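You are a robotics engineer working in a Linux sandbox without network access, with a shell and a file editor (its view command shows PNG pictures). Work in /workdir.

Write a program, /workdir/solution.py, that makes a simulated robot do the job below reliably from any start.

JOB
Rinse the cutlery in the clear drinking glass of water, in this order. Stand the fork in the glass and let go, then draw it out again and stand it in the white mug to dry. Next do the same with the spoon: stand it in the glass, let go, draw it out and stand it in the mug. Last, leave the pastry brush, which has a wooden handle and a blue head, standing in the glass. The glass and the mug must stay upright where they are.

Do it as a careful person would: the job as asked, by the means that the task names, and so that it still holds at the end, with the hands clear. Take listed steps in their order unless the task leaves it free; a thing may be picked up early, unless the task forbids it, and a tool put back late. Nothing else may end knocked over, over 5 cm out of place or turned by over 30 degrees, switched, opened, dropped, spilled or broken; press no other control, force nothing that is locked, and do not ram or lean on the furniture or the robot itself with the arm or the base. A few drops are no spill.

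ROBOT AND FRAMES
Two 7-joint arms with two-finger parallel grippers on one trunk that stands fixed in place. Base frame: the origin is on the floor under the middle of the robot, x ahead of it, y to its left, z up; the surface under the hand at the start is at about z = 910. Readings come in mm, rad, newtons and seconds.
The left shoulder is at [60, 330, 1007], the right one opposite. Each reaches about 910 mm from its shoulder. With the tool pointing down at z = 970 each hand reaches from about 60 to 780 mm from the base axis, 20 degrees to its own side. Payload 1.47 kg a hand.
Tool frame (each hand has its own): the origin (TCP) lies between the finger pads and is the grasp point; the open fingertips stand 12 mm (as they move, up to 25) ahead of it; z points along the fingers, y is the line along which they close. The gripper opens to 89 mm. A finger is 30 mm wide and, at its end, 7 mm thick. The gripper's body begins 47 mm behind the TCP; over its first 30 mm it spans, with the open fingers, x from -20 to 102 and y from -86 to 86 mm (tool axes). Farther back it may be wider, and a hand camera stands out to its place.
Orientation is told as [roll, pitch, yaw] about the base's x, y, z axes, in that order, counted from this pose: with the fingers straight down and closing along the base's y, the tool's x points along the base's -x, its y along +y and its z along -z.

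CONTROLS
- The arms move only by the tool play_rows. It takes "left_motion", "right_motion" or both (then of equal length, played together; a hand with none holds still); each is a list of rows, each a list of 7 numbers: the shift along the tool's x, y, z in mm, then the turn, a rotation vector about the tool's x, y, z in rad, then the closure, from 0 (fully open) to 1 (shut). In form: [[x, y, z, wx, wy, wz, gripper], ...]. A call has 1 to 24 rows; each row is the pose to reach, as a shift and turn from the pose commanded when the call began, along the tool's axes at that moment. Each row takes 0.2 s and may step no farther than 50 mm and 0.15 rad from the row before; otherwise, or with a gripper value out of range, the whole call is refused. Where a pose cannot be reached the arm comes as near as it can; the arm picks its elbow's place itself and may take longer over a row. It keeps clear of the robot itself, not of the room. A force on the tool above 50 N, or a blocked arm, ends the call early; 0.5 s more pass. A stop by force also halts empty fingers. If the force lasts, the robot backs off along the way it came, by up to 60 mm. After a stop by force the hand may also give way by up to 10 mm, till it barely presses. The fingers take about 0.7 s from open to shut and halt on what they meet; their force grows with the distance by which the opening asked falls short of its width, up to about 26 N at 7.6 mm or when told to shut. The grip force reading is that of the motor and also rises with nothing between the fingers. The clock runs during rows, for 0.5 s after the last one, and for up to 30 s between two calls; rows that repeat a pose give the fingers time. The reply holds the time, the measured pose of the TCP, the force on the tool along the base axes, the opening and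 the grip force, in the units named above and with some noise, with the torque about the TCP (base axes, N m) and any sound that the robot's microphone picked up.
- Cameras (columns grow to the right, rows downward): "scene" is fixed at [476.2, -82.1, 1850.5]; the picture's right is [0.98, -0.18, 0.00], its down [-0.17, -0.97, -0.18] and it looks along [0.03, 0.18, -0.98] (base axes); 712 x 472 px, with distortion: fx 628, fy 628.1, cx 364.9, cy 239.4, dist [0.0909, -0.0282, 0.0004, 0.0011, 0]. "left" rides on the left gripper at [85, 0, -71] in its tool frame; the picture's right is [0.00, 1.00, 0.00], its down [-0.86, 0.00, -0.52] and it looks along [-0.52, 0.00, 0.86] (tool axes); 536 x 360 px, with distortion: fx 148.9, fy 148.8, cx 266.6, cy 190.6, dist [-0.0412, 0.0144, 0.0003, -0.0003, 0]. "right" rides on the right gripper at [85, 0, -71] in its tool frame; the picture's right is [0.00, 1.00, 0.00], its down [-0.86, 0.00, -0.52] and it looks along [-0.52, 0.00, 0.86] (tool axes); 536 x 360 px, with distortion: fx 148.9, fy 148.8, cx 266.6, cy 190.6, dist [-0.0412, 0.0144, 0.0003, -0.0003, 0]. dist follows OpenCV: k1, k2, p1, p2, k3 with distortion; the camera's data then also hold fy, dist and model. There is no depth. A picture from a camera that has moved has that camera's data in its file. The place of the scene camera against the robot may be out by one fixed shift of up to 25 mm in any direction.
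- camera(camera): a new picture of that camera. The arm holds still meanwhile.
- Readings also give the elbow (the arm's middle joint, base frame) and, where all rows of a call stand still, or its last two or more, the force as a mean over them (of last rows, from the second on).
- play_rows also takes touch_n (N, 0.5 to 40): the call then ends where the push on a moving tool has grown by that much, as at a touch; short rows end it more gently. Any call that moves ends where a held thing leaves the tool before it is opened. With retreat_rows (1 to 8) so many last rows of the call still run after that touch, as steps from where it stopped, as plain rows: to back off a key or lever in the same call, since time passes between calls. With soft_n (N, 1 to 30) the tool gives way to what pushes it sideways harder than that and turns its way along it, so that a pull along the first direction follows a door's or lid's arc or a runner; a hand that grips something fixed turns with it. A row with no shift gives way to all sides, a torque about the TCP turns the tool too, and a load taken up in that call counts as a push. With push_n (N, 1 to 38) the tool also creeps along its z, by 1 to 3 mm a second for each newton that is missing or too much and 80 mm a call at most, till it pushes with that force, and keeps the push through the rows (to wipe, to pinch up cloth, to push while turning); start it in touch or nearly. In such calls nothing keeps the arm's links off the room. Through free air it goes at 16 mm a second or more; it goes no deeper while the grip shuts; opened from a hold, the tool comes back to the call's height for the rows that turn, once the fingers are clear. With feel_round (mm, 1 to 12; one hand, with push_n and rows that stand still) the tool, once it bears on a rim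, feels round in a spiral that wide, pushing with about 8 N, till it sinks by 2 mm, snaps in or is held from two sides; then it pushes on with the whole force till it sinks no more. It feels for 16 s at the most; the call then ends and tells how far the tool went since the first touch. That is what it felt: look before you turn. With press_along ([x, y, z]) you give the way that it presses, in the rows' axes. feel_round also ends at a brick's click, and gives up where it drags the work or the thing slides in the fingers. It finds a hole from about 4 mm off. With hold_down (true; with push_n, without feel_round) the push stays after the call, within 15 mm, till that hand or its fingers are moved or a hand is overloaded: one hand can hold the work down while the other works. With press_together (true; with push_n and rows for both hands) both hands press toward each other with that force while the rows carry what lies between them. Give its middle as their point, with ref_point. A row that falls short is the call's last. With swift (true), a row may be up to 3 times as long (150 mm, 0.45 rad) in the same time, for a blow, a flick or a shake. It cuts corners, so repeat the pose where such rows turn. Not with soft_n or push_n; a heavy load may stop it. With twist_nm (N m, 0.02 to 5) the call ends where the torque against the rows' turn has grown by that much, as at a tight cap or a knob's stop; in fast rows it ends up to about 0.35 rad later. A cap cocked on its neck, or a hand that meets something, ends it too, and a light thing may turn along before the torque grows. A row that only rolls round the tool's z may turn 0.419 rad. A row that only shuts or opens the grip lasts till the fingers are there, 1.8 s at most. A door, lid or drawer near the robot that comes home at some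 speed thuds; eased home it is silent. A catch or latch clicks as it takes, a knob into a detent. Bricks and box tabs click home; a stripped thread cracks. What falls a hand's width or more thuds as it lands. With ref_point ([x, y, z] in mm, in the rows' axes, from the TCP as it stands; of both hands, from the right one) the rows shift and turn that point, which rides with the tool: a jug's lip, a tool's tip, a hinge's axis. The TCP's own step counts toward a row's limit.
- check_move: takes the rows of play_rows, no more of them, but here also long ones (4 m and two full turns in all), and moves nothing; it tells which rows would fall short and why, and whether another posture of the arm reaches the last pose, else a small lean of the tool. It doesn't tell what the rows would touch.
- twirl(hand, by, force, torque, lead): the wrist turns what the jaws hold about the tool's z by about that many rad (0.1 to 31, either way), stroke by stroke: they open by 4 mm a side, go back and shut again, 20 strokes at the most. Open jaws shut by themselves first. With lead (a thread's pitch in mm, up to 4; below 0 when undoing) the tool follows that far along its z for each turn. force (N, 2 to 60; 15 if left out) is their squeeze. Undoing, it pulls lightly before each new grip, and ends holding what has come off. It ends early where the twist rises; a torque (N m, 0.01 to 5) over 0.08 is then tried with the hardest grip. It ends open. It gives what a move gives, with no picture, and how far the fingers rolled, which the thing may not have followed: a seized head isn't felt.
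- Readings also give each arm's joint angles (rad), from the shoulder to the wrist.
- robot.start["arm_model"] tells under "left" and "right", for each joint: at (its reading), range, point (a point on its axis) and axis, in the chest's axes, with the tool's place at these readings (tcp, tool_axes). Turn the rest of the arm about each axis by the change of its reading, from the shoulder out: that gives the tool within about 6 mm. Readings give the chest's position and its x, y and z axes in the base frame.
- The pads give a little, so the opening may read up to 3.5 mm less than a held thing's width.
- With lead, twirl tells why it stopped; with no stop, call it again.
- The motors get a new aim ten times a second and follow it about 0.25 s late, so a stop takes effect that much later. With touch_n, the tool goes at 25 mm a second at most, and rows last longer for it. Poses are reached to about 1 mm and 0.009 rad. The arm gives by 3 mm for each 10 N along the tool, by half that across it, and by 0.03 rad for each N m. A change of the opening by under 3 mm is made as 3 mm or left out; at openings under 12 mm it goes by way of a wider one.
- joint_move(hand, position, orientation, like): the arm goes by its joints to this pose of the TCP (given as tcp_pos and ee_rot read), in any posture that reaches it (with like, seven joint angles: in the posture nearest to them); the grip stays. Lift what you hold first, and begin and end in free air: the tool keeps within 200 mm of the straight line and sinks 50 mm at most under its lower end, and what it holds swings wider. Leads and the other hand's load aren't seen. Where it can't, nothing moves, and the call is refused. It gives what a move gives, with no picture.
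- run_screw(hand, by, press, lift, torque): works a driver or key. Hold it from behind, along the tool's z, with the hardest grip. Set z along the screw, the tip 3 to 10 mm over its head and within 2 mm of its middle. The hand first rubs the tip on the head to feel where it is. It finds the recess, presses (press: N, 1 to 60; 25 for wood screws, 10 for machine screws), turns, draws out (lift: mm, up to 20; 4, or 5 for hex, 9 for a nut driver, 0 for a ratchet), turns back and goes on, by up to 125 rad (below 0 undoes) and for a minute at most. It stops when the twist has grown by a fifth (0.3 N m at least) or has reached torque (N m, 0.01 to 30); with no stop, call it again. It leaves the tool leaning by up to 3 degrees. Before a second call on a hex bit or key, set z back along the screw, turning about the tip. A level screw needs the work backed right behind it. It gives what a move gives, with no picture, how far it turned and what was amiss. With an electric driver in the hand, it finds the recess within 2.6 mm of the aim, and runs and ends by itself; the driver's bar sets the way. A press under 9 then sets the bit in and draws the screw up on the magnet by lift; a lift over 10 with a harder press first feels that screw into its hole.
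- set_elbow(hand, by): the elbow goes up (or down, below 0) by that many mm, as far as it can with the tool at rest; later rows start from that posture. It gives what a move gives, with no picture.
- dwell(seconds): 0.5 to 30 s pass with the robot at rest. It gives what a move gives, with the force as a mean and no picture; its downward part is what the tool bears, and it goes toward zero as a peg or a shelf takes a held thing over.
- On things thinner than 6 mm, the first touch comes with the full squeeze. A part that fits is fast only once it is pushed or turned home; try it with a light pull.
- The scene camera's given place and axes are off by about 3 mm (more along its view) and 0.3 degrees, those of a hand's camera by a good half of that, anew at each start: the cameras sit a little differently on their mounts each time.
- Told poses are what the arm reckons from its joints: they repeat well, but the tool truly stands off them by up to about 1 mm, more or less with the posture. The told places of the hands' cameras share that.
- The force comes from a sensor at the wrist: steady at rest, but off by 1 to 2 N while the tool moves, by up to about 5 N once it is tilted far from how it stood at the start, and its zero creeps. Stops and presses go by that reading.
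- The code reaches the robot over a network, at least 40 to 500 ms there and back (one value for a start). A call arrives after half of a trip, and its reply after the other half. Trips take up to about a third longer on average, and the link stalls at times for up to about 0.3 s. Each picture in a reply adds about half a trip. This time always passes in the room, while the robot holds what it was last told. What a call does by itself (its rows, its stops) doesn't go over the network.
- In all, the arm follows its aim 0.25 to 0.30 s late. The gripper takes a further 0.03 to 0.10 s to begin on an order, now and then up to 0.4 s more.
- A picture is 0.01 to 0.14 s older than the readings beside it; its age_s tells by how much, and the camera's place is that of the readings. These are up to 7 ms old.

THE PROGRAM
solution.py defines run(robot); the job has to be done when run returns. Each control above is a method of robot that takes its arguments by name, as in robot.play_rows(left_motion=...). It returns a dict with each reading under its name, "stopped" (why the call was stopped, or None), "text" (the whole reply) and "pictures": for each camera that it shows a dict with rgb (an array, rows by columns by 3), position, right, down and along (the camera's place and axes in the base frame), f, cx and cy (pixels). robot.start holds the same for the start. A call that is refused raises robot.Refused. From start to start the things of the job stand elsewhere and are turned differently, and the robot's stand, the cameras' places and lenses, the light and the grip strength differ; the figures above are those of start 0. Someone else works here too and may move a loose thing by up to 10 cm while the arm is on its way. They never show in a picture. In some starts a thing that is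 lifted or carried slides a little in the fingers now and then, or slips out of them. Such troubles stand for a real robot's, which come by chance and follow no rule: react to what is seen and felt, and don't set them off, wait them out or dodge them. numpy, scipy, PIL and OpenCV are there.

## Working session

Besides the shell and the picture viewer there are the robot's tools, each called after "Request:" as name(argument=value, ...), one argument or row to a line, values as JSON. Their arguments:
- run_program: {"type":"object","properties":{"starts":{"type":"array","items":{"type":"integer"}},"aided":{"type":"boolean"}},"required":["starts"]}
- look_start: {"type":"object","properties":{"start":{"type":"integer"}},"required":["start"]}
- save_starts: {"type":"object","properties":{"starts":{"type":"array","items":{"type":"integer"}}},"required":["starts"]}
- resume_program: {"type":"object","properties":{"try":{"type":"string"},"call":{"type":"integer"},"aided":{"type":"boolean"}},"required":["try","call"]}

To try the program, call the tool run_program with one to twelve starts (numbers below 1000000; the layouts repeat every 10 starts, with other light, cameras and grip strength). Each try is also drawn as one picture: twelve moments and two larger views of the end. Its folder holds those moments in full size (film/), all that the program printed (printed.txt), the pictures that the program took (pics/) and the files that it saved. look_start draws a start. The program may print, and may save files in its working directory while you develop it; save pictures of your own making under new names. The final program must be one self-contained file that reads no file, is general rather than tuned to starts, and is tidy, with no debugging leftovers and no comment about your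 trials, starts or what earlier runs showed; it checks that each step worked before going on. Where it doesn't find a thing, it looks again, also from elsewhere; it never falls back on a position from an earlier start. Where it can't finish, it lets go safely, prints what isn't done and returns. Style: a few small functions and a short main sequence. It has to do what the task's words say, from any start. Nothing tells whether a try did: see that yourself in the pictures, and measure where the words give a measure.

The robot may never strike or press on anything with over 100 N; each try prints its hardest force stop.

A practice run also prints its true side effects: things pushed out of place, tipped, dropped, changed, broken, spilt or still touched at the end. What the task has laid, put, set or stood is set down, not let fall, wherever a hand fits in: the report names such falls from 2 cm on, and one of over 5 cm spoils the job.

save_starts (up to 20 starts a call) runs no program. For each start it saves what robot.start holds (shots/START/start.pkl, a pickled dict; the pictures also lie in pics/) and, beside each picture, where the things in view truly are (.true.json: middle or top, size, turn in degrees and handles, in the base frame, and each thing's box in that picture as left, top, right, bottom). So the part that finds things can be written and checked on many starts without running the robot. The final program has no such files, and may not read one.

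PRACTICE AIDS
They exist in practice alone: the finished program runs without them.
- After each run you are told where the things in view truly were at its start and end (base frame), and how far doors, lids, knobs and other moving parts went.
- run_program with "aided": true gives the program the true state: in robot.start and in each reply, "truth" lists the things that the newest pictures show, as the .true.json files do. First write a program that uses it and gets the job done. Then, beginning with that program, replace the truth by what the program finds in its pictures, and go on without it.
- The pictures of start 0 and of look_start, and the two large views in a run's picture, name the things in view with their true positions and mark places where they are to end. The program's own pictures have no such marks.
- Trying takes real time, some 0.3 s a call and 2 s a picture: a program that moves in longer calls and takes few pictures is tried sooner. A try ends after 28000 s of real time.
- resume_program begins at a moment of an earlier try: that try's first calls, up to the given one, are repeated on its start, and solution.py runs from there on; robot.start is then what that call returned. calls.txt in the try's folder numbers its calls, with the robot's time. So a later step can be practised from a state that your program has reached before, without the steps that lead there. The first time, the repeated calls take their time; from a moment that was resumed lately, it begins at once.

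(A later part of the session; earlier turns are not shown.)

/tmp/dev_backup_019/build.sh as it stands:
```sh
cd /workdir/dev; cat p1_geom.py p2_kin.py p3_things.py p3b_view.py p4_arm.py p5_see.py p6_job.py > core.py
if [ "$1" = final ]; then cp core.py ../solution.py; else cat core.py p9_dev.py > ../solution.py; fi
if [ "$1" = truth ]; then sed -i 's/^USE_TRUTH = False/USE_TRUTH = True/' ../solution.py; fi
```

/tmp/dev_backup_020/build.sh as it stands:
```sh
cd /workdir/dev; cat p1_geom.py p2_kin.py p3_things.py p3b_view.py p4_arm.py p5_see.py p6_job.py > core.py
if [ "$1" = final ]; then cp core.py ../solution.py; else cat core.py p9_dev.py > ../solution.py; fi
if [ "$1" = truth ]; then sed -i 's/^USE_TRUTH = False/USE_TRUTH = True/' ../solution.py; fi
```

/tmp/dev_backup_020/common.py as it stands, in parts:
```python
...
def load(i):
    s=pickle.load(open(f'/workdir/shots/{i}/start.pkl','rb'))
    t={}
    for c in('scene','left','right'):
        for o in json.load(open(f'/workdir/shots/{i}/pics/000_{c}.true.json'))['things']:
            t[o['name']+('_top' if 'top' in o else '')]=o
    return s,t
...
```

View /workdir/runs/020_start102/film.png

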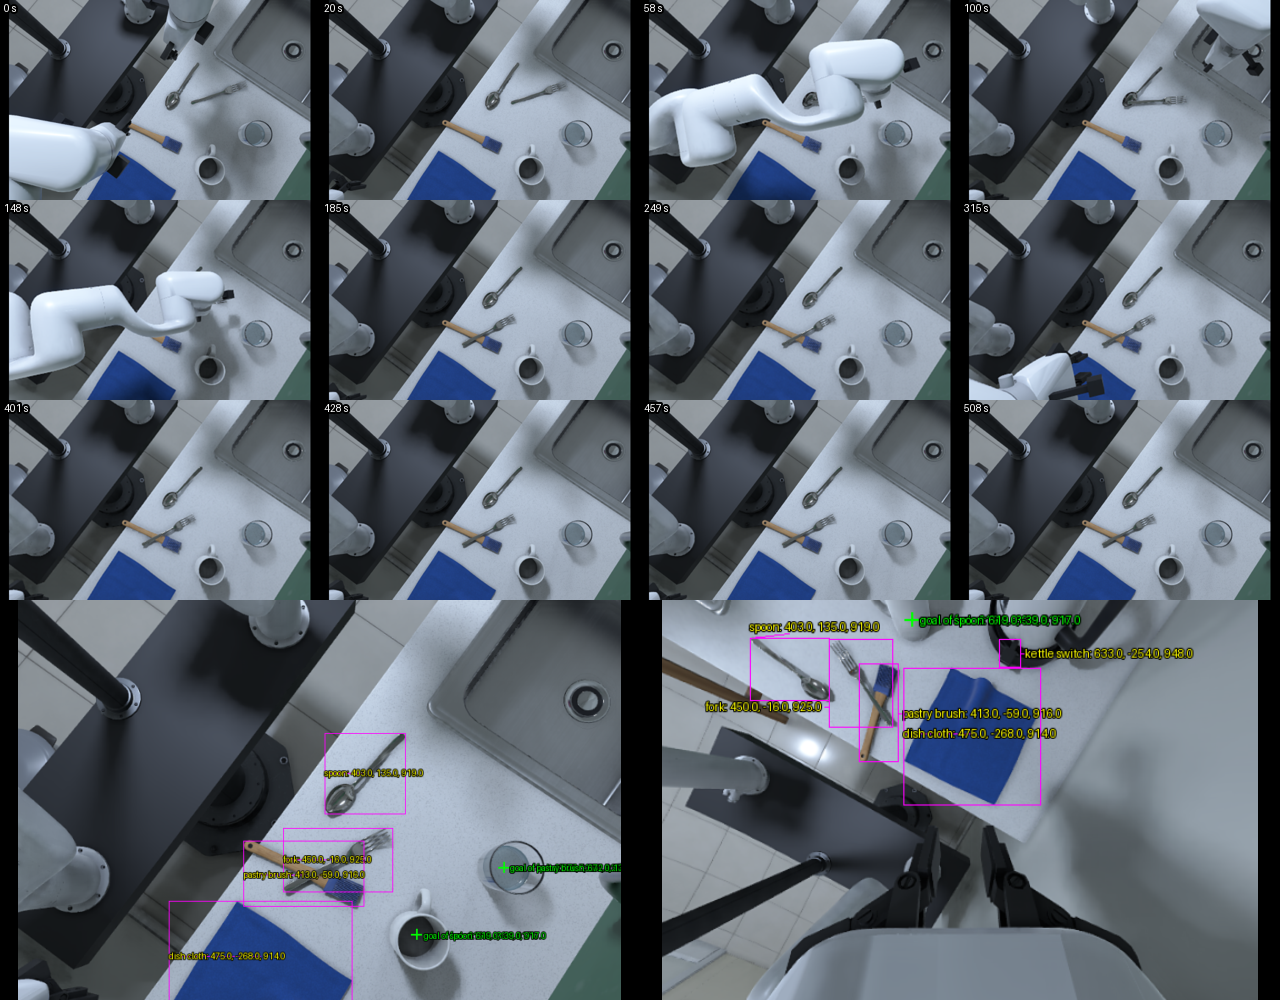

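```bash
cd /workdir/runs/020_start102; ls . pics film | head -120; head -c 3000 calls.txt
```

```text
.:
calls.txt
film
film.png
pics
printed.txt
solution.py

film:
00_0s.png
01_20s.png
02_58s.png
03_100s.png
04_148s.png
05_185s.png
06_249s.png
07_315s.png
08_401s.png
09_428s.png
10_457s.png
11_508s.png

pics:
000_left.json
000_left.png
000_right.json
000_right.png
000_scene.json
000_scene.png
015_scene.json
015_scene.png
016_scene.json
016_scene.png
017_scene.json
017_scene.png
018_scene.json
018_scene.png
019_scene.json
019_scene.png
031_right.json
031_right.png
054_scene.json
054_scene.png
055_scene.json
055_scene.png
060_left.json
060_left.png
075_left.json
075_left.png
083_right.json
083_right.png
088_scene.json
088_scene.png
091_left.json
091_left.png
105_right.json
105_right.png
124_scene.json
124_scene.png
132_scene.json
132_scene.png
136_left.json
136_left.png
143_right.json
143_right.png
148_scene.json
148_scene.png
153_left.json
153_left.png
171_left.json
171_left.png
182_right.json
182_right.png
188_scene.json
188_scene.png
189_scene.json
189_scene.png
193_left.json
193_left.png
210_right.json
210_right.png
217_right.json
217_right.png
231_right.json
231_right.png
248_left.json
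248_left.png
252_scene.json
252_scene.png
254_left.json
254_left.png
261_right.json
261_right.png
270_right.json
270_right.png
277_scene.json
277_scene.png
278_scene.json
278_scene.png
282_left.json
282_left.png
288_right.json
288_right.png
293_scene.json
293_scene.png
296_left.json
296_left.png
303_right.json
303_right.png
309_scene.json
309_scene.png
310_scene.json
310_scene.png
314_left.json
314_left.png
321_right.json
321_right.png
325_scene.json
325_scene.png
328_left.json
1 1.2 s joint_move
2 2.5 s joint_move
3 3.7 s joint_move
4 4.9 s joint_move
5 6.2 s joint_move
6 7.6 s joint_move
7 8.8 s joint_move
8 9.9 s joint_move
9 11.3 s joint_move
10 12.7 s joint_move
11 13.9 s joint_move
12 15.2 s joint_move
13 15.3 s camera
14 15.7 s camera
15 16.2 s camera
16 19.8 s camera
17 23.4 s camera
18 28.0 s play_rows
19 29.6 s joint_move
20 30.7 s joint_move
21 31.8 s joint_move
22 33.0 s joint_move
23 34.2 s joint_move
24 36.3 s joint_move
25 37.5 s joint_move
26 39.4 s joint_move
27 39.5 s camera
28 45.9 s play_rows
29 50.0 s play_rows
30 51.9 s play_rows
31 54.3 s play_rows
32 56.0 s play_rows
33 58.0 s play_rows
34 59.5 s joint_move
35 60.6 s joint_move
36 61.9 s joint_move
37 63.1 s joint_move
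38 64.5 s joint_move
39 65.8 s joint_move
40 67.2 s joint_move
41 68.6 s joint_move
42 69.9 s joint_move
43 71.1 s joint_move
44 72.5 s joint_move
45 72.6 s camera
46 76.1 s camera
47 80.7 s joint_move
48 81.9 s joint_move
49 83.2 s joint_move
50 83.3 s camera
51 87.6 s joint_move
52 88.9 s joint_move
53 90.2 s joint_move
54 91.5 s play_rows
55 92.5 s joint_move
56 94.2 s play_rows
57 95.5 s joint_move
58 96.7 s joint_move
59 97.9 s joint_move
60 99.1 s joint_move
61 100.2 s joint_move
62 100.3 s camera
63 102.3 s joint_move
64 103.5 s joint_move
65 104.7 s joint_move
66 105.8 s joint_move
67 107.0 s joint_move
68 109.0 s joint_move
69 109.1 s camera
70 114.5 s joint_move
71 115.7 s joint_move
72 116.6 s joint_move
73 116.8 s camera
74 121.5 s joint_move
75 122.7 s joint_move
76 122.9 s camera
77 127.5 s joint_move
78 128.9 s joint_move
79 130.2 s play_rows
80 132.1 s joint_move
81 134.0 s joint_move
82 135.2 s joint_move
83 136.4 s joint_move
84 137.6 s joint_move
85 138.8 s joint_move
86 139.9 s joint_move
87 141.1 s joint_move
88 141.2 s camera
89 147.5 s play_rows
90 151.6 s play_rows
91 153.3 s play_rows
92 155.7 s play_rows
93 158.6 s joint_move
94 160.7 s joint_move
95 163.1 s play_rows
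96 165.0 s play_rows
97 167.1 s joint_move
98 168.2 s joint_move
99 169.6 s joint_move
100 171.7 s joint_move
101 172.9 s joint_move
102 174.1 s joint_move
103 174.3 s camera
104 178.9 s play_rows
105 180.5 s joint_move
106 181.5 s joint_move
107 182.5 s joint_move
108 183.8 s play_rows
109 184.9 s joint_move
110 185.1 s camera
111 189.7 s joint_move
112 190.8 s joint_move
113 191.9 s joint_move
114 192.1 s camera
115 196.8 s joint_move
116 198.2 s joint_move
117 200.4 s joint_move
118 201.4 s joint_move
119 202.4 s joint_move
120 202.6 s camera
121 207.4 s joint_move
122 208.5 s joint_move
123 210.4 s joint_move
124 210.6 s camera
125 215.3 s joint_move
126 216.4 s joint_move
127 217.5 s joint_move
128 218.6 s joint_move
129 218.8 s camera
130 223.5 s joint_move
131 224.6 s joint_move
132 225.8 s joint_move
133 226.9 s joint_move
134 228.2 s play_rows
135 229.7 s joint_move
136 230.7 s joint_move
137 231.6 s joint_move
138 232.9 s play_rows
139 234.7 s joint_move
140 235.8 s joint_move
141 236.9 s joint_move
142 238.0 s joint_move
143 239.2 
```

```bash
cd /workdir/dev; cp core.py /tmp/final_020.py; sh build.sh; cat v9.py; cat v1.py
```

```text
from data import *
import sys
def vw(l): return View(l['picture'],l['arms'])
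U={u.name:u for u in make_utensils()}
ims=[]
for spec in sys.argv[1:]:
    run,st,n=spec.split(':'); n=int(n); L=pickle.load(open('/workdir/runs/%s_start%s/log.pkl'%(run,st),'rb')); l=L[n]
    c=[c for c in l['calls'] if c[0]=='hold'][0]; u=U[c[1]]; v=vw(l); s=v.since(vw(L[c[2]]),c[4]); T=inverse(c[4])@true_pose(l['truth'][c[1]],c[4]@c[5])
    pads=climb(c[5][:3,0])
    f=search(u.outline,[s],lambda a,b,w:pads@shifts(a,0,b)@turns('Y',w)@inverse(pads)@c[5],(65,24,60),(5,4,2),pull=.06)[0]
    print(spec,'fit',f[0].round(2),'prior',grade(u.outline,[s],c[5][None],0),'true',grade(u.outline,[s],T[None],0))
    p=s.pixels(T[None],u.spine[[30]])[0,0]; r=60; k=3.9
    x0=int(np.clip(p.real-r,0,536-2*r)); y0=int(np.clip(p.imag-r,0,360-2*r))
    cr=lambda a:cv2.resize(a[y0:y0+2*r,x0:x0+2*r],None,fx=k,fy=k,interpolation=cv2.INTER_CUBIC)
    a=cr(l['picture']['rgb']); a=np.uint8(np.clip(a*(140/np.median(a)),0,255))
    m=s.maps[0]; d=cr(np.uint8(np.clip(np.dstack([np.hypot(m[...,0],m[...,1]),m[...,5].clip(0),.5*(1-m[...,6])])*255,0,255)))
    for P,col in ((T,(255,255,255)),(f[1],(0,255,255))):
        o=u.outline(place(inverse(P),s.eye[None])[0]); o=o[o[:,6]>0]
        for p in s.pixels(P[None],o[:,:3])[0]: cv2.circle(d if col[0]==0 else a,(int((p.real-x0+.5)*k),int((p.imag-y0+.5)*k)),1,(255,0,0) if col[0] else (255,255,255),-1)
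    ims+=[a,d]
tile(ims,4)
from data import *
import sys
def vw(l): return View(l['picture'],l['arms'])
U={u.name:u for u in make_utensils()}
ims=[]
for spec in sys.argv[2:]:
  st,ns=spec.split(':'); L=pickle.load(open('/workdir/runs/%s_start%s/log.pkl'%(sys.argv[1],st),'rb'))
  for n in map(int,ns.split(',')):
    l=L[n]
    for c in l['calls']:
        if c[0] in('hold','standing'):
            u=U[c[1]]; v=vw(l)
            pose=c[4]@c[5] if c[0]=='hold' else c[5]
            s=v.since(vw(L[c[2]])) if c[2] is not None else v
            p=v.pixels(pose[None],u.spine[[30 if c[0]=='hold' else 18]])[0,0]
            x0=int(np.clip(p.real-80,0,536-160)); y0=int(np.clip(p.imag-80,0,360-160))
            cr=lambda a:cv2.resize(a[y0:y0+160,x0:x0+160],None,fx=2,fy=2,interpolation=cv2.INTER_CUBIC)
            a=cr(l['picture']['rgb']); a=np.uint8(np.clip(a*(140/np.median(a)),0,255))
            m=s.maps[0]; d=cr(np.uint8(np.clip(np.dstack([np.hypot(m[...,0],m[...,1]),m[...,5].clip(0),.5*(1-m[...,6])])*255,0,255)))
            if c[1] in l['truth']:
                for p in v.pixels(true_pose(l['truth'][c[1]],pose)[None],u.spine[[0,15,30,45,59]])[0]: cv2.circle(d,(int((p.real-x0+.5)*2),int((p.imag-y0+.5)*2)),2,(255,255,255),-1)
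            cv2.putText(a,st+' %d'%n,(3,14),0,.5,(255,255,0),1)
            ims+=[a,d]
tile(ims[:30],6)
```

Request:
run_program(
  starts=[102,101],
  aided=true,
)

```text
start 102: the program ran to its end; ended at 477 s after 311 calls; force stops 0; side effects: none; picture: runs/021_start102/film.png
truly, at the start (base frame, mm): fork middle [514.0, 184.0, 921.0], turned 55.0 degrees; tumbler top [672.0, 132.0, 922.0], turned -114.0 degrees; mug top [619.0, -39.0, 917.0], turned 116.0 degrees; spoon middle [400.0, 140.0, 919.0], turned -90.0 degrees; pastry brush middle [413.0, -59.0, 916.0], turned 11.0 degrees; dish cloth middle [475.0, -268.0, 914.0], its own corners [[355.0, -163.0, 916.0], [370.0, -388.0, 913.0], [596.0, -369.0, 913.0], [580.0, -155.0, 913.0]], 99% lying open; mug middle [611.0, -23.0, 957.0], turned 116.0 degrees; kettle switch middle [633.0, -254.0, 948.0], turned to 0.0 degrees (shut 0.0, open 14.0); tumbler middle [672.0, 132.0, 956.0], turned -114.0 degrees; kettle lid middle [743.0, -258.0, 1125.0], turned to -0.0 degrees (shut 0.0, open 82.0); kettle middle [728.0, -282.0, 1024.0], turned -120.0 degrees
truly, at the end (base frame, mm): fork middle [592.0, -30.0, 1000.0], turned -9.0 degrees; tumbler top [672.0, 132.0, 922.0], turned -114.0 degrees; mug top [619.0, -39.0, 917.0], turned 116.0 degrees; spoon middle [616.0, -13.0, 993.0], turned -79.0 degrees; pastry brush middle [644.0, 156.0, 1010.0], turned -41.0 degrees; dish cloth middle [475.0, -268.0, 914.0], its own corners [[355.0, -163.0, 916.0], [370.0, -388.0, 913.0], [596.0, -369.0, 913.0], [580.0, -155.0, 913.0]], 99% lying open; kettle switch middle [633.0, -254.0, 948.0], turned to 0.0 degrees (shut 0.0, open 14.0); kettle lid middle [743.0, -258.0, 1125.0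], turned to -0.0 degrees (shut 0.0, open 82.0)
truly, parts that move: kettle switch turns from 0 (shut) to 14 (open) degrees: 0 at the start, 0 to 0 on the way, 0 at the end; kettle lid turns from 0 (shut) to 82 (open) degrees: -0 at the start, -0 to -0 on the way, -0 at the end; top sink unit drawer slides from 0 (shut) to 475 (open) mm: 0 at the start, 0 to 0 on the way, 0 at the end; tap spout turns from 0 (shut) to 60 (open) degrees: 0 at the start, 0 to 0 on the way, 0 at the end; tap lever turns from 0 (shut) to 40 (open) degrees: 0 at the start, 0 to 0 on the way, 0 at the end

start 101: the program ran to its end; ended at 567 s after 346 calls; force stops 0; side effects: none; picture: runs/021_start101/film.png
truly, at the start (base frame, mm): fork middle [483.0, 56.0, 921.0], turned -94.0 degrees; tumbler top [558.0, 123.0, 922.0], turned -97.0 degrees; mug top [579.0, -134.0, 917.0], turned 18.0 degrees; spoon middle [390.0, 50.0, 919.0], turned -78.0 degrees; pastry brush middle [430.0, -150.0, 916.0], turned -45.0 degrees; tumbler middle [558.0, 123.0, 956.0], turned -97.0 degrees; mug middle [596.0, -129.0, 957.0], turned 18.0 degrees; dish cloth middle [475.0, -368.0, 914.0], its own corners [[355.0, -263.0, 916.0], [370.0, -488.0, 913.0], [596.0, -469.0, 913.0], [580.0, -255.0, 913.0]], 99% lying open; kettle switch middle [633.0, -354.0, 948.0], turned to 0.0 degrees (shut 0.0, open 14.0); kettle lid middle [743.0, -358.0, 1125.0], turned to -0.0 degrees (shut 0.0, open 82.0)
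truly, at the end (base frame, mm): fork middle [448.0, 95.0, 913.0], turned -89.0 degrees; tumbler top [558.0, 122.0, 922.0], turned -97.0 degrees; mug top [579.0, -134.0, 917.0], turned 18.0 degrees; spoon middle [390.0, 50.0, 919.0], turned -78.0 degrees; pastry brush middle [430.0, -150.0, 916.0], turned -45.0 degrees; dish cloth middle [475.0, -368.0, 914.0], its own corners [[355.0, -263.0, 916.0], [370.0, -488.0, 913.0], [596.0, -469.0, 913.0], [580.0, -255.0, 913.0]], 99% lying open; kettle switch middle [633.0, -354.0, 948.0], turned to 0.0 degrees (shut 0.0, open 14.0); tumbler middle [558.0, 122.0, 956.0], turned -97.0 degrees; mug middle [596.0, -129.0, 957.0], turned 18.0 degrees
truly, parts that move: kettle switch turns from 0 (shut) to 14 (open) degrees: 0 at the start, 0 to 0 on the way, 0 at the end; kettle lid turns from 0 (shut) to 82 (open) degrees: -0 at the start, -0 to -0 on the way, -0 at the end; top sink unit drawer slides from 0 (shut) to 475 (open) mm: 0 at the start, 0 to 0 on the way, 0 at the end; tap spout turns from 0 (shut) to 60 (open) degrees: 0 at the start, 0 to 0 on the way, 0 at the end; tap lever turns from 0 (shut) to 40 (open) degrees: 0 at the start, 0 to 0 on the way, 0 at the end
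setback: the fork slipped out
setback: the fork does not show well in the left hand
setback: the fork does not show well in the left hand
setback: the fork does not show well in the left hand
setback: the fork does not show well in the left hand
setback: the fork does not show well in the left hand
setback: the fork does not show well in the left hand
setback: the fork is not where it was
setback: the fork is not to be seen
setback: the fork is not to be seen
setback: the fork is not where it was
setback: the fork is not where it was
setback: the fork is not where it was
not done: fork into mug
not done: spoon into glass
not done: spoon into mug
not done: pastry brush into glass
```

```bash
cd /workdir/runs/021_start101; grep -v "^    go" debug.txt | cut -c1-230 | head -120
```

```text
seek ['', 'glass'] call 0 t 0
    find glass [0] 300 True grade 0.89 rivals [0.3] [546. 131.] err [-12.   8.] cpu 0.2
seek ['', 'mug'] call 12 t 15
    find mug [1] 300 True grade 0.78 rivals [0.25] [ 568. -127.] err [-11.   7.] cpu 0.2
seek ['', 'fork'] call 13 t 15
    find fork [2] 300 True grade 0.51 rivals [0.41, 0.39] [472.  70.] err (array([-13., -12.]), 1) cpu 3.1
seek ['', 'spoon'] call 14 t 15
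    find spoon [3] 300 True grade 0.46 rivals [0.4, 0.35] [382.  49.] err (array([-1., -8.]), 2) cpu 3.1
seek ['', 'pastry brush'] call 15 t 15
    find pastry brush [4] 300 True grade 0.84 rivals [0.35, 0.31] [ 421. -147.] err (array([-9., -4.]), 0) cpu 2.5
pick ['', 'fork'] call 16 t 15
    find glass [5] 28 True grade 0.92 rivals [0.34] [557. 123.] err [-1. -0.] cpu 0.1
    find mug [5] 28 False grade 0.29 rivals []  err  cpu 0.0
    find fork [5] 125 True grade 0.59 rivals [0.46, 0.45] [482.  56.] err (array([-0., -1.]), -1) cpu 0.7
    find glass [6] 28 True grade 0.92 rivals [0.37] [557. 123.] err [-1. -0.] cpu 0.1
    find mug [6] 28 False grade 0.25 rivals []  err  cpu 0.0
    find fork [6] 125 True grade 0.59 rivals [0.44, 0.44] [482.  56.] err (array([-0., -1.]), -1) cpu 0.7
    touch right {'step': 0.8, 'touch': 3} left [0.4 0.  6. ] [-0.3 -0.4  0.8]
    take right 8.5 [-0.2 -0.3  0.9]
  TROUBLE the fork slipped out call 31
seek ['', 'fork'] call 33 t 57
    find fork [7] 300 True grade 0.51 rivals [0.42, 0.39] [473.  75.] err (array([-14., -12.]), 1) cpu 3.0
pick ['', 'fork'] call 40 t 64
    find glass [8] 28 True grade 0.90 rivals [0.35] [557. 123.] err [-1. -0.] cpu 0.1
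    find mug [8] 28 False grade 0.33 rivals []  err  cpu 0.0
    find fork [8] 125 True grade 0.60 rivals [0.47, 0.45] [484.  60.] err (array([ 0., -0.]), -1) cpu 0.7
    find glass [9] 28 True grade 0.43 rivals [0.32] [561. 121.] err [ 3. -2.] cpu 0.1
    find mug [9] 28 False grade 0.14 rivals []  err  cpu 0.0
    find fork [9] 125 True grade 0.55 rivals [0.41, 0.39] [486.  57.] err (array([3., 3.]), -1) cpu 0.6
    touch right {'step': 0.8, 'touch': 3} left [0.7 0.2 6.1] [ 0.  -0.4  0.8]
    take right 8.2 [0.1 0.  1.1]
hand_over ['right', 'left'] call 58 t 102
    hold right fork 11 grade [0.32, 0.33] w 8.2 eye [-65. 150. -85.] change [[-6.0, -1.0], [-5.0, -10.0]] err [[104.0, 1.0, 90.0], [-115.0, -2.0, -103.0]] prior err [[102.0, 0.0, 84.0], [-126.0, -2.0, -107.0]]
    take left 11.2 [ 1.6 -0.6 -0.3]
stand ['left', 'glass'] call 81 t 138
    hold left fork 14 grade [0.3] w 11.2 eye [-36. 180. -69.] change [[0.0, 0.0], [0.0, 0.0]] err [[6.0, -1.0, 51.0], [-13.0, -1.0, -50.0]] prior err [[6.0, -1.0, 51.0], [-13.0, -1.0, -50.0]]
  TROUBLE the fork does not show well in the left hand call 96
stand ['left', 'glass'] call 96 t 156
    hold left fork 17 grade [0.32] w 11.2 eye [ 12. 160. -79.] change [[8.0, 1.0], [6.0, 13.0]] err [[11.0, -0.0, 39.0], [-1.0, -0.0, -44.0]] prior err [[4.0, -0.0, 43.0], [-12.0, -0.0, -51.0]]
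    find glass [17] 125 True grade 0.52 rivals [0.26] [556. 124.] err [-2.  1.] cpu 0.1
    refind glass [0.52, 0.62] moved 4 err [1. 1.]
    touch left {'step': 0.8, 'touch': 2.5} left [-0.1  0.8 17.6] [ 0.5 -1.   0.1]
    find glass [18] 125 True grade 0.60 rivals [0.24] [556. 124.] err [-2.  1.] cpu 0.1
    refind glass [0.6, 0.67] moved 1 err [1. 2.]
    find glass [20] 125 True grade 0.47 rivals [0.25] [557. 123.] err [-1.  1.] cpu 0.1
    refind glass [0.47, 0.61] moved 1 err [1. 2.]
    standing fork 20 20 grade 0.55 heading -70 -> -52 err (array([[56., -1., 87.]]), 110)
draw_out ['left', 'fork'] call 116 t 188
    take left 11.2 [ 0.7 -0.7 -0.4]
stand ['left', 'mug'] call 129 t 211
    hold left fork 24 grade [0.23] w 11.2 eye [-25. 145.  61.] change [[0.0, 0.0], [0.0, 0.0]] err [[7.0, 1.0, 48.0], [-10.0, 2.0, -48.0]] prior err [[7.0, 1.0, 48.0], [-10.0, 2.0, -48.0]]
  TROUBLE the fork does not show well in the left hand call 145
stand ['left', 'mug'] call 145 t 234
    hold left fork 27 grade [0.24] w 11.2 eye [-25. 147.  60.] change [[0.0, 0.0], [0.0, 0.0]] err [[4.0, 0.0, 46.0], [-10.0, 2.0, -45.0]] prior err [[4.0, 0.0, 46.0], [-10.0, 2.0, -45.0]]
  TROUBLE the fork does not show well in the left hand call 154
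stand ['left', 'mug'] call 154 t 244
    hold left fork 30 grade [0.24] w 11.2 eye [-25. 147.  61.] change [[0.0, 0.0], [0.0, 0.0]] err [[6.0, 1.0, 46.0], [-9.0, 2.0, -45.0]] prior err [[6.0, 1.0, 46.0], [-9.0, 2.0, -45.0]]
  TROUBLE the fork does not show well in the left hand call 162
stand ['left', 'mug'] call 162 t 252
    hold left fork 33 grade [0.25] w 11.2 eye [-25. 146.  60.] change [[0.0, 0.0], [0.0, 0.0]] err [[6.0, 1.0, 46.0], [-8.0, 2.0, -45.0]] prior err [[6.0, 1.0, 46.0], [-8.0, 2.0, -45.0]]
  TROUBLE the fork does not show well in the left hand call 170
stand ['left', 'mug'] call 170 t 261
    hold left fork 36 grade [0.24] w 11.2 eye [-26. 147.  61.] change [[0.0, 0.0], [0.0, 0.0]] err [[6.0, 0.0, 46.0], [-9.0, 2.0, -46.0]] prior err [[6.0, 0.0, 46.0], [-9.0, 2.0, -46.0]]
  TROUBLE the fork does not show well in the left hand call 178
lay_down ['left'] call 178 t 269
pick ['', 'fork'] call 190 t 299
    find glass [37] 28 True grade 0.92 rivals [0.28] [557. 122.] err [-1.  0.] cpu 0.1
    find mug [37] 28 False grade 0.27 rivals []  err  cpu 0.0
    find fork [37] 125 False grade 0.48 rivals [0.53, 0.53, 0.53, 0.53, 0.53]  err  cpu 0.9
  TROUBLE the fork is not where it was call 202
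seek ['', 'fork'] call 202 t 317
    find fork [38] 300 False grade 0.48 rivals []  err  cpu 3.4
    find fork [39] 300 False grade 0.49 rivals []  err  cpu 3.3
    find fork [40] 300 False grade 0.42 rivals []  err  cpu 3.1
    find fork [41] 300 False grade 0.52 rivals [0.62, 0.62, 0.62, 0.43, 0.78, 0.43, 0.78, 0.43, 0.78]  err  cpu 3.7
    find fork [42] 300 False grade 0.49 rivals []  err  cpu 3.1
    find fork [43] 300 False grade 0.49 rivals [0.62, 0.62, 0.62]  err  cpu 3.5
    find fork [44] 300 False grade 0.48 rivals []  err  cpu 2.8
  TROUBLE the fork is not to be seen call 233
seek ['', 'fork'] call 233 t 375
    find fork [45] 300 False grade 0.49 rivals []  err  cpu 3.1
    find fork [46] 300 False grade 0.48 rivals []  err  cpu 3.3
    find fork [47] 300 False grade 0.42 rivals []  err  cpu 3.2
    find fork [48] 300 False grade 0.52 rivals [0.6, 0.6, 0.44, 0.77, 0.44, 0.77, 0.44, 0.77]  err  cpu 3.5
    find fork [49] 300 False grade 0.49 rivals []  err  cpu 3.1
    find fork [50] 300 False grade 0.41 rivals []  err  cpu 3.1
    find fork [51] 300 False grade 0.46 rivals []  err  cpu 3.0
  TROUBLE the fork is not to be seen call 267
seek ['', 'fork'] call 267 t 436
    find fork [52] 300 False grade 0.48 rivals []  err  cpu 3.2
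    find fork [53] 300 False grade 0.49 rivals []  err  cpu 3.0
    find fork [54] 300 True grade 0.48 rivals [0.38, 0.43] [314. 226.] err (array([-103., -157.]), -12) cpu 3.3
pick ['', 'fork'] call 278 t 457
    NO ROUTE right
    NO ROUTE right
    find glass [55] 28 True grade 0.73 rivals [0.26] [559. 120.] err [ 1. -2.] cpu 0.1
    find mug [55] 28 False grade 0.48 rivals []  err  cpu 0.0
    find fork [55] 125 False grade 0.35 rivals []  err  cpu 0.6
  TROUBLE the fork is not where it was call 298
seek ['', 'fork'] call 298 t 488
    find fork [56] 300 True grade 0.56 rivals [0.62, 0.62, 0.37, 0.4] [322. 267.] err (array([186., 104.]), -174) cpu 3.2
pick ['', 'fork'] call 304 t 496
    NO ROUTE right
    NO ROUTE right
    find glass [57] 28 False grade 0.00 rivals []  err  cpu 0.0
    find mug [57] 28 False grade 0.00 rivals []  err  cpu 0.0
    find fork [57] 125 False grade 0.39 rivals []  err  cpu 0.6
  TROUBLE the fork is not where it was call 314
seek ['', 'fork'] call 314 t 514
    find fork [58] 300 False grade 0.49 rivals []  err  cpu 3.4
    find fork [59] 300 False grade 0.48 rivals [0.64, 0.64, 0.64]  err  cpu 3.1
    find fork [60] 300 True grade 0.57 rivals [0.4, 0.55] [ 389. -111.] err (array([  95., -191.]), 47) cpu 3.2
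pick ['', 'fork'] call 332 t 544
    find glass [61] 28 False grade 0.15 rivals []  err  cpu 0.1
    find mug [61] 28 False grade 0.00 rivals []  err  cpu 0.0
    find fork [61] 125 False grade 0.45 rivals [0.36, 0.62, 0.36, 0.62, 0.36, 0.62]  err  cpu 1.0
  TROUBLE the fork is not where it was call 340
END calls 346 cpu 114
```

View /workdir/runs/021_start101/film.png

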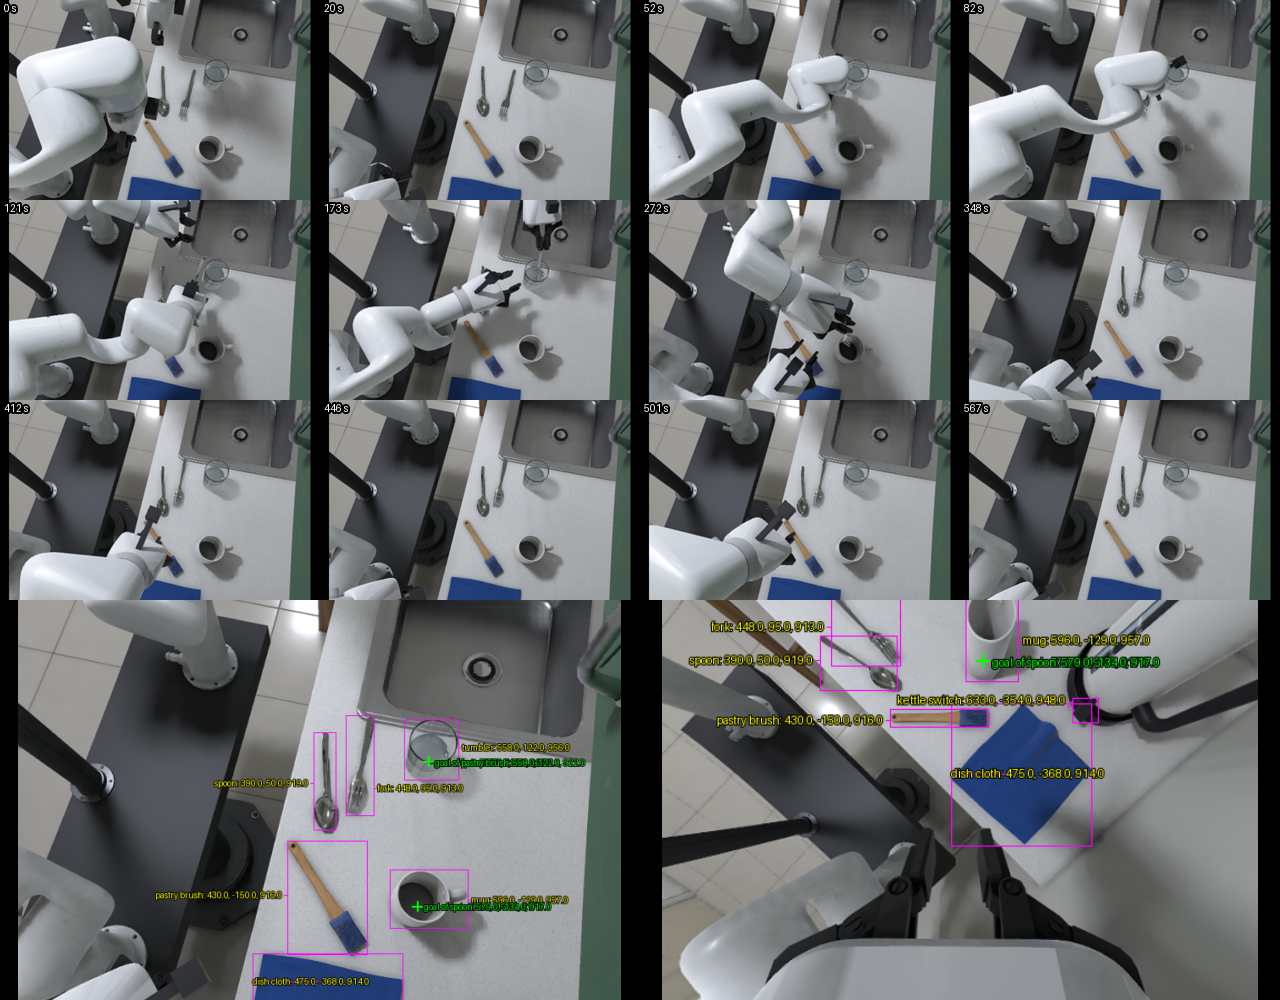

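```bash
cd /workdir/runs; for d in 01[4-9]_start* 021_start*; do n=$(grep -c TROUBLE $d/debug.txt); if [ $n -gt 0 ]; then echo -n "$d: "; awk '!/^ /{step=$1; c=$(NF-2)} /TROUBLE/{sub(/  TROUBLE the /,""); n=$NF; sub(/ call [0-9]+$/,""); printf "%s+%d:%s | ", step, n-c, $0}' $d/debug.txt | cut -c1-260; echo; fi; done | grep -v '^$'; ls -d 01[4-9]_start* 021_start* | wc -l; cat /workdir/dev/data.py
```

```text
014_start40: stand+16:glass is not where it was | stand+23:glass is not where it was | stand+19:glass is not where it was | stand+19:glass is not where it was | pick+18:right hand missed the spoon | stand+18:glass is not where it was | stand+12:mug is not where it was | st
014_start42: pick+13:fork slipped out | stand+33:fork does not show in the mug | pick+0:fork is out of reach | pick+0:fork is out of reach | pick+7:fork is not where it was | pick+8:fork is not where it was | pick+0:fork is out of reach | pick+0:fork is out of reach | pick
014_start43: stand+12:glass is not where it was | stand+21:glass is not where it was | stand+17:glass is not where it was | stand+17:glass is not where it was | stand+17:glass is not where it was | stand+13:glass is not where it was | stand+25:pastry brush did not come dow
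014_start44: stand+26:mug is not where it was | stand+20:mug is not where it was | hand_over+13:spoon does not show well in the right hand | hand_over+6:spoon does not show well in the right hand | stand+21:mug is not where it was | 
014_start45: pick+13:right hand missed the fork | pick+3:fork is not where it was | pick+7:fork is not where it was | stand+26:spoon does not show in the glass | 
014_start46: stand+19:glass is not where it was | stand+26:glass is not where it was | stand+11:glass is not where it was | lay_down+6:spoon slipped out | stand+13:glass is not where it was | stand+18:glass is not where it was | stand+16:spoon does not show well in the lef
014_start47: stand+26:spoon has slid in the fingers | stand+10:mug is not where it was | stand+25:mug is not where it was | stand+29:spoon does not show in the mug | stand+18:pastry brush did not come down on the floor of the glass | 
014_start49: stand+19:glass is not where it was | stand+20:glass is not where it was | stand+22:glass is not where it was | stand+21:glass is not where it was | stand+18:glass is not where it was | stand+22:glass is not where it was | stand+21:glass is not where it was | s
015_start50: pick+11:right hand missed the spoon | hand_over+24:pastry brush slipped out | 
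015_start53: hand_over+13:left arm has no clear way | pick+0:fork is out of reach | hand_over+14:fork has slid in the right hand | 
016_start60: stand+9:spoon has slid in the left hand | stand+8:spoon has slid in the left hand | 
016_start61: pick+12:right hand missed the fork | pick+13:pastry brush slipped out | 
016_start62: stand+34:fork does not show in the mug | pick+11:fork is not where it was | pick+1:right arm has no clear way | pick+1:right arm has no clear way | pick+1:right arm has no clear way | pick+1:right arm has no clear way | pick+1:right arm has no clear way | pick
016_start64: pick+9:fork is not where it was | hand_over+12:pastry brush has slid in the right hand | hand_over+9:pastry brush has slid in the right hand | 
016_start65: stand+23:fork has slid in the left hand | stand+29:spoon does not show in the glass | seek+21:glass is not where it was | 
016_start66: hand_over+19:left arm has no clear way | stand+26:mug stands elsewhere | stand+11:mug stands elsewhere | 
016_start67: stand+9:right arm has no clear way | stand+21:right arm has no clear way | stand+9:fork does not show well in the left hand | stand+11:fork does not show well in the left hand | stand+10:fork does not show well in the left hand | stand+25:fork does not show we
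016_start68: pick+20:spoon slipped out | 
016_start69: stand+21:fork does not show well in the left hand | stand+14:spoon has slid in the left hand | stand+11:spoon has slid in the left hand | 
017_start70: pick+17:fork slipped out | stand+9:glass is not where it was | stand+16:way into the mug is not clear | stand+15:spoon has slid in the left hand | stand+13:glass is not where it was | 
017_start71: pick+14:pastry brush slipped out | hand_over+1:pastry brush slipped out | hand_over+11:left arm has no clear way | hand_over+20:left arm has no clear way | hand_over+12:left arm has no clear way | 
017_start72: hand_over+21:  TROUBLE stopped in row 1 (right hand): the held thing left the tool; the commanded pose is now the measured one | hand_over+1:pastry brush slipped out | hand_over+12:left arm has no clear way | 
017_start74: pick+15:fork slipped out | pick+16:pastry brush slipped out | pick+12:pastry brush is not where it was | pick+14:pastry brush is not where it was | pick+12:pastry brush is not where it was | seek+32:pastry brush is not to be seen | pick+11:pastry brush is not 
017_start78: pick+16:right hand missed the fork | pick+4:fork is not where it was | 
017_start79: stand+20:way into the mug is not clear | 
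018_start79: pick+16:right hand missed the fork | stand+32:mug is not where it was | 
018_start80: stand+20:way into the mug is not clear | 
018_start82: pick+16:right hand missed the spoon | 
018_start83: hand_over+13:spoon has slid in the right hand | hand_over+20:left hand missed the spoon | hand_over+26:left arm has no clear way | hand_over+1:spoon slipped out | 
018_start85: hand_over+12:spoon has slid in the right hand | 
018_start86: pick+16:right hand missed the fork | pick+4:fork is not where it was | hand_over+1:spoon slipped out | 
018_start88: stand+16:spoon has slid in the left hand | 
018_start89: hand_over+14:spoon has slid in the right hand | 
019_start92: hand_over+13:fork has slid in the right hand | 
019_start98: pick+16:right hand missed the fork | 
019_start99: pick+16:fork slipped out | pick+21:spoon slipped out | pick+18:right hand missed the pastry brush | 
021_start101: pick+15:fork slipped out | stand+15:fork does not show well in the left hand | stand+16:fork does not show well in the left hand | stand+9:fork does not show well in the left hand | stand+8:fork does not show well in the left hand | stand+8:fork does not show 
59
import pickle,glob,numpy as np,cv2
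from common import *
np.set_printoptions(suppress=True,precision=2,linewidth=170)
M={}; exec(open('/workdir/dev/core.py').read(),M); globals().update({k:v for k,v in M.items() if not k.startswith('__')})
def logs(pat='006_start*'):
    for d in sorted(glob.glob('/workdir/runs/'+pat)):
        yield d.split('/')[-1], pickle.load(open(d+'/log.pkl','rb'))
def true_pose(o, near):
    c = [shift(*o['centre']) @ turn('ZYX', o['yaw'], s * t, r) @ shift(z=-o['size'][2] / 2) for s in (1, -1) for t, r in ((o['tilt'], 0), (180 - o['tilt'], 180))]
    return min(c, key=lambda p: gap(p, near)[1])
def tile(ims,nc,name='/tmp/s.png'):
    h=max(i.shape[0] for i in ims); w=max(i.shape[1] for i in ims)
    ims=[np.pad(i,((0,h-i.shape[0]),(0,w-i.shape[1]),(0,0))) for i in ims]
    while len(ims)%nc: ims.append(ims[0]*0)
    cv2.imwrite(name,np.vstack([np.hstack(ims[i:i+nc]) for i in range(0,len(ims),nc)])[...,::-1])
def draw(pic,items,scale=2,box=None):
    v=View(pic); im=cv2.resize(pic['rgb'],None,fx=scale,fy=scale,interpolation=cv2.INTER_CUBIC)
    for th,pose,col in items:
        o=th.outline(place(inverse(pose),v.eye[None])[0]); o=o[o[:,6]>0] if hasattr(th,'spine') else o[:60]
        for p in v.pixels(pose[None],o[:,:3])[0]: cv2.circle(im,(int((p.real+.5)*scale),int((p.imag+.5)*scale)),0 if scale<3 else 1,col,-1)
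    return im if box is None else im[box[1]*scale:box[3]*scale,box[0]*scale:box[2]*scale]
```

```bash
cd /workdir/dev; python - <<'EOF'
from data import *
L=pickle.load(open('/workdir/runs/021_start101/log.pkl','rb'))
for n in (5,11,37): print(L[n]['truth']['fork'])
print(L[5]['truth']['spoon']); print(L[5]['truth']['pastry brush']); print(list(L[38]['truth']))
EOF
cat p8_lay.py; cat /workdir/runs/021_start101/calls.txt | sed -n '26,34p'
```

```text
{'name': 'fork', 'centre': [483.0, 56.0, 921.0], 'size': [195.0, 25.0, 22.0], 'yaw': -94.0, 'tilt': 0, 'foot_top_z': [910.0, 932.0], 'handles': [[485.0, 83.0, 917.0]]}
{'name': 'fork', 'centre': [489.0, 36.0, 1040.0], 'size': [195.0, 25.0, 22.0], 'yaw': -101.0, 'tilt': 40, 'foot_top_z': [968.0, 1111.0], 'handles': [[493.0, 59.0, 1054.0]]}
{'name': 'fork', 'centre': [448.0, 95.0, 913.0], 'size': [195.0, 25.0, 22.0], 'yaw': -89.0, 'tilt': 176, 'foot_top_z': [895.0, 932.0], 'handles': [[448.0, 123.0, 915.0]]}
{'name': 'spoon', 'centre': [390.0, 50.0, 919.0], 'size': [189.0, 39.0, 18.0], 'yaw': -78.0, 'tilt': 0, 'foot_top_z': [910.0, 928.0], 'handles': [[385.0, 76.0, 918.0]]}
{'name': 'pastry brush', 'centre': [430.0, -150.0, 916.0], 'size': [206.0, 36.0, 11.0], 'yaw': -45.0, 'tilt': 0, 'foot_top_z': [910.0, 921.0], 'handles': [[403.0, -123.0, 915.0]]}
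['fork', 'tumbler_top', 'mug_top', 'spoon', 'pastry brush', 'dish cloth', 'kettle switch', 'tumbler', 'mug', 'kettle lid', 'top sink unit drawer', 'kettle', 'tap spout', 'tap lever', 'kettle base', 'kettle base cord', 'kettle base plug']

def _run(robot):
    cell = Cell(robot)
    for thing in (*cell.vessels, *cell.utensils):
        attempt(cell, seek, cell, thing)
    k = int(robot.start['left_tcp_pos'][0] * 10) % 3
    for u, hands in zip(np.roll(cell.utensils, k), ((cell.right, cell.left, cell.right), (cell.left,))):
        for arm in hands:
            for _ in range(5):
                if arm.load: break
                if not attempt(cell, next_step, cell, u, cell.glass):
                    for a in cell.arms: attempt(cell, withdraw, a)
            if arm.load:
                attempt(cell, lay_down, arm); say('laid', u.name, u.pose is not None and u.centre.round(0))
                for a in cell.arms: attempt(cell, a.park)
                cell.look('scene'); say('   truth', TRUTH.get(u.name))
26 40.1 s joint_move
27 40.3 s camera
28 46.5 s play_rows
29 50.5 s play_rows
30 52.2 s play_rows
31 53.8 s play_rows
32 55.5 s play_rows
33 57.4 s play_rows
34 58.9 s joint_move
```

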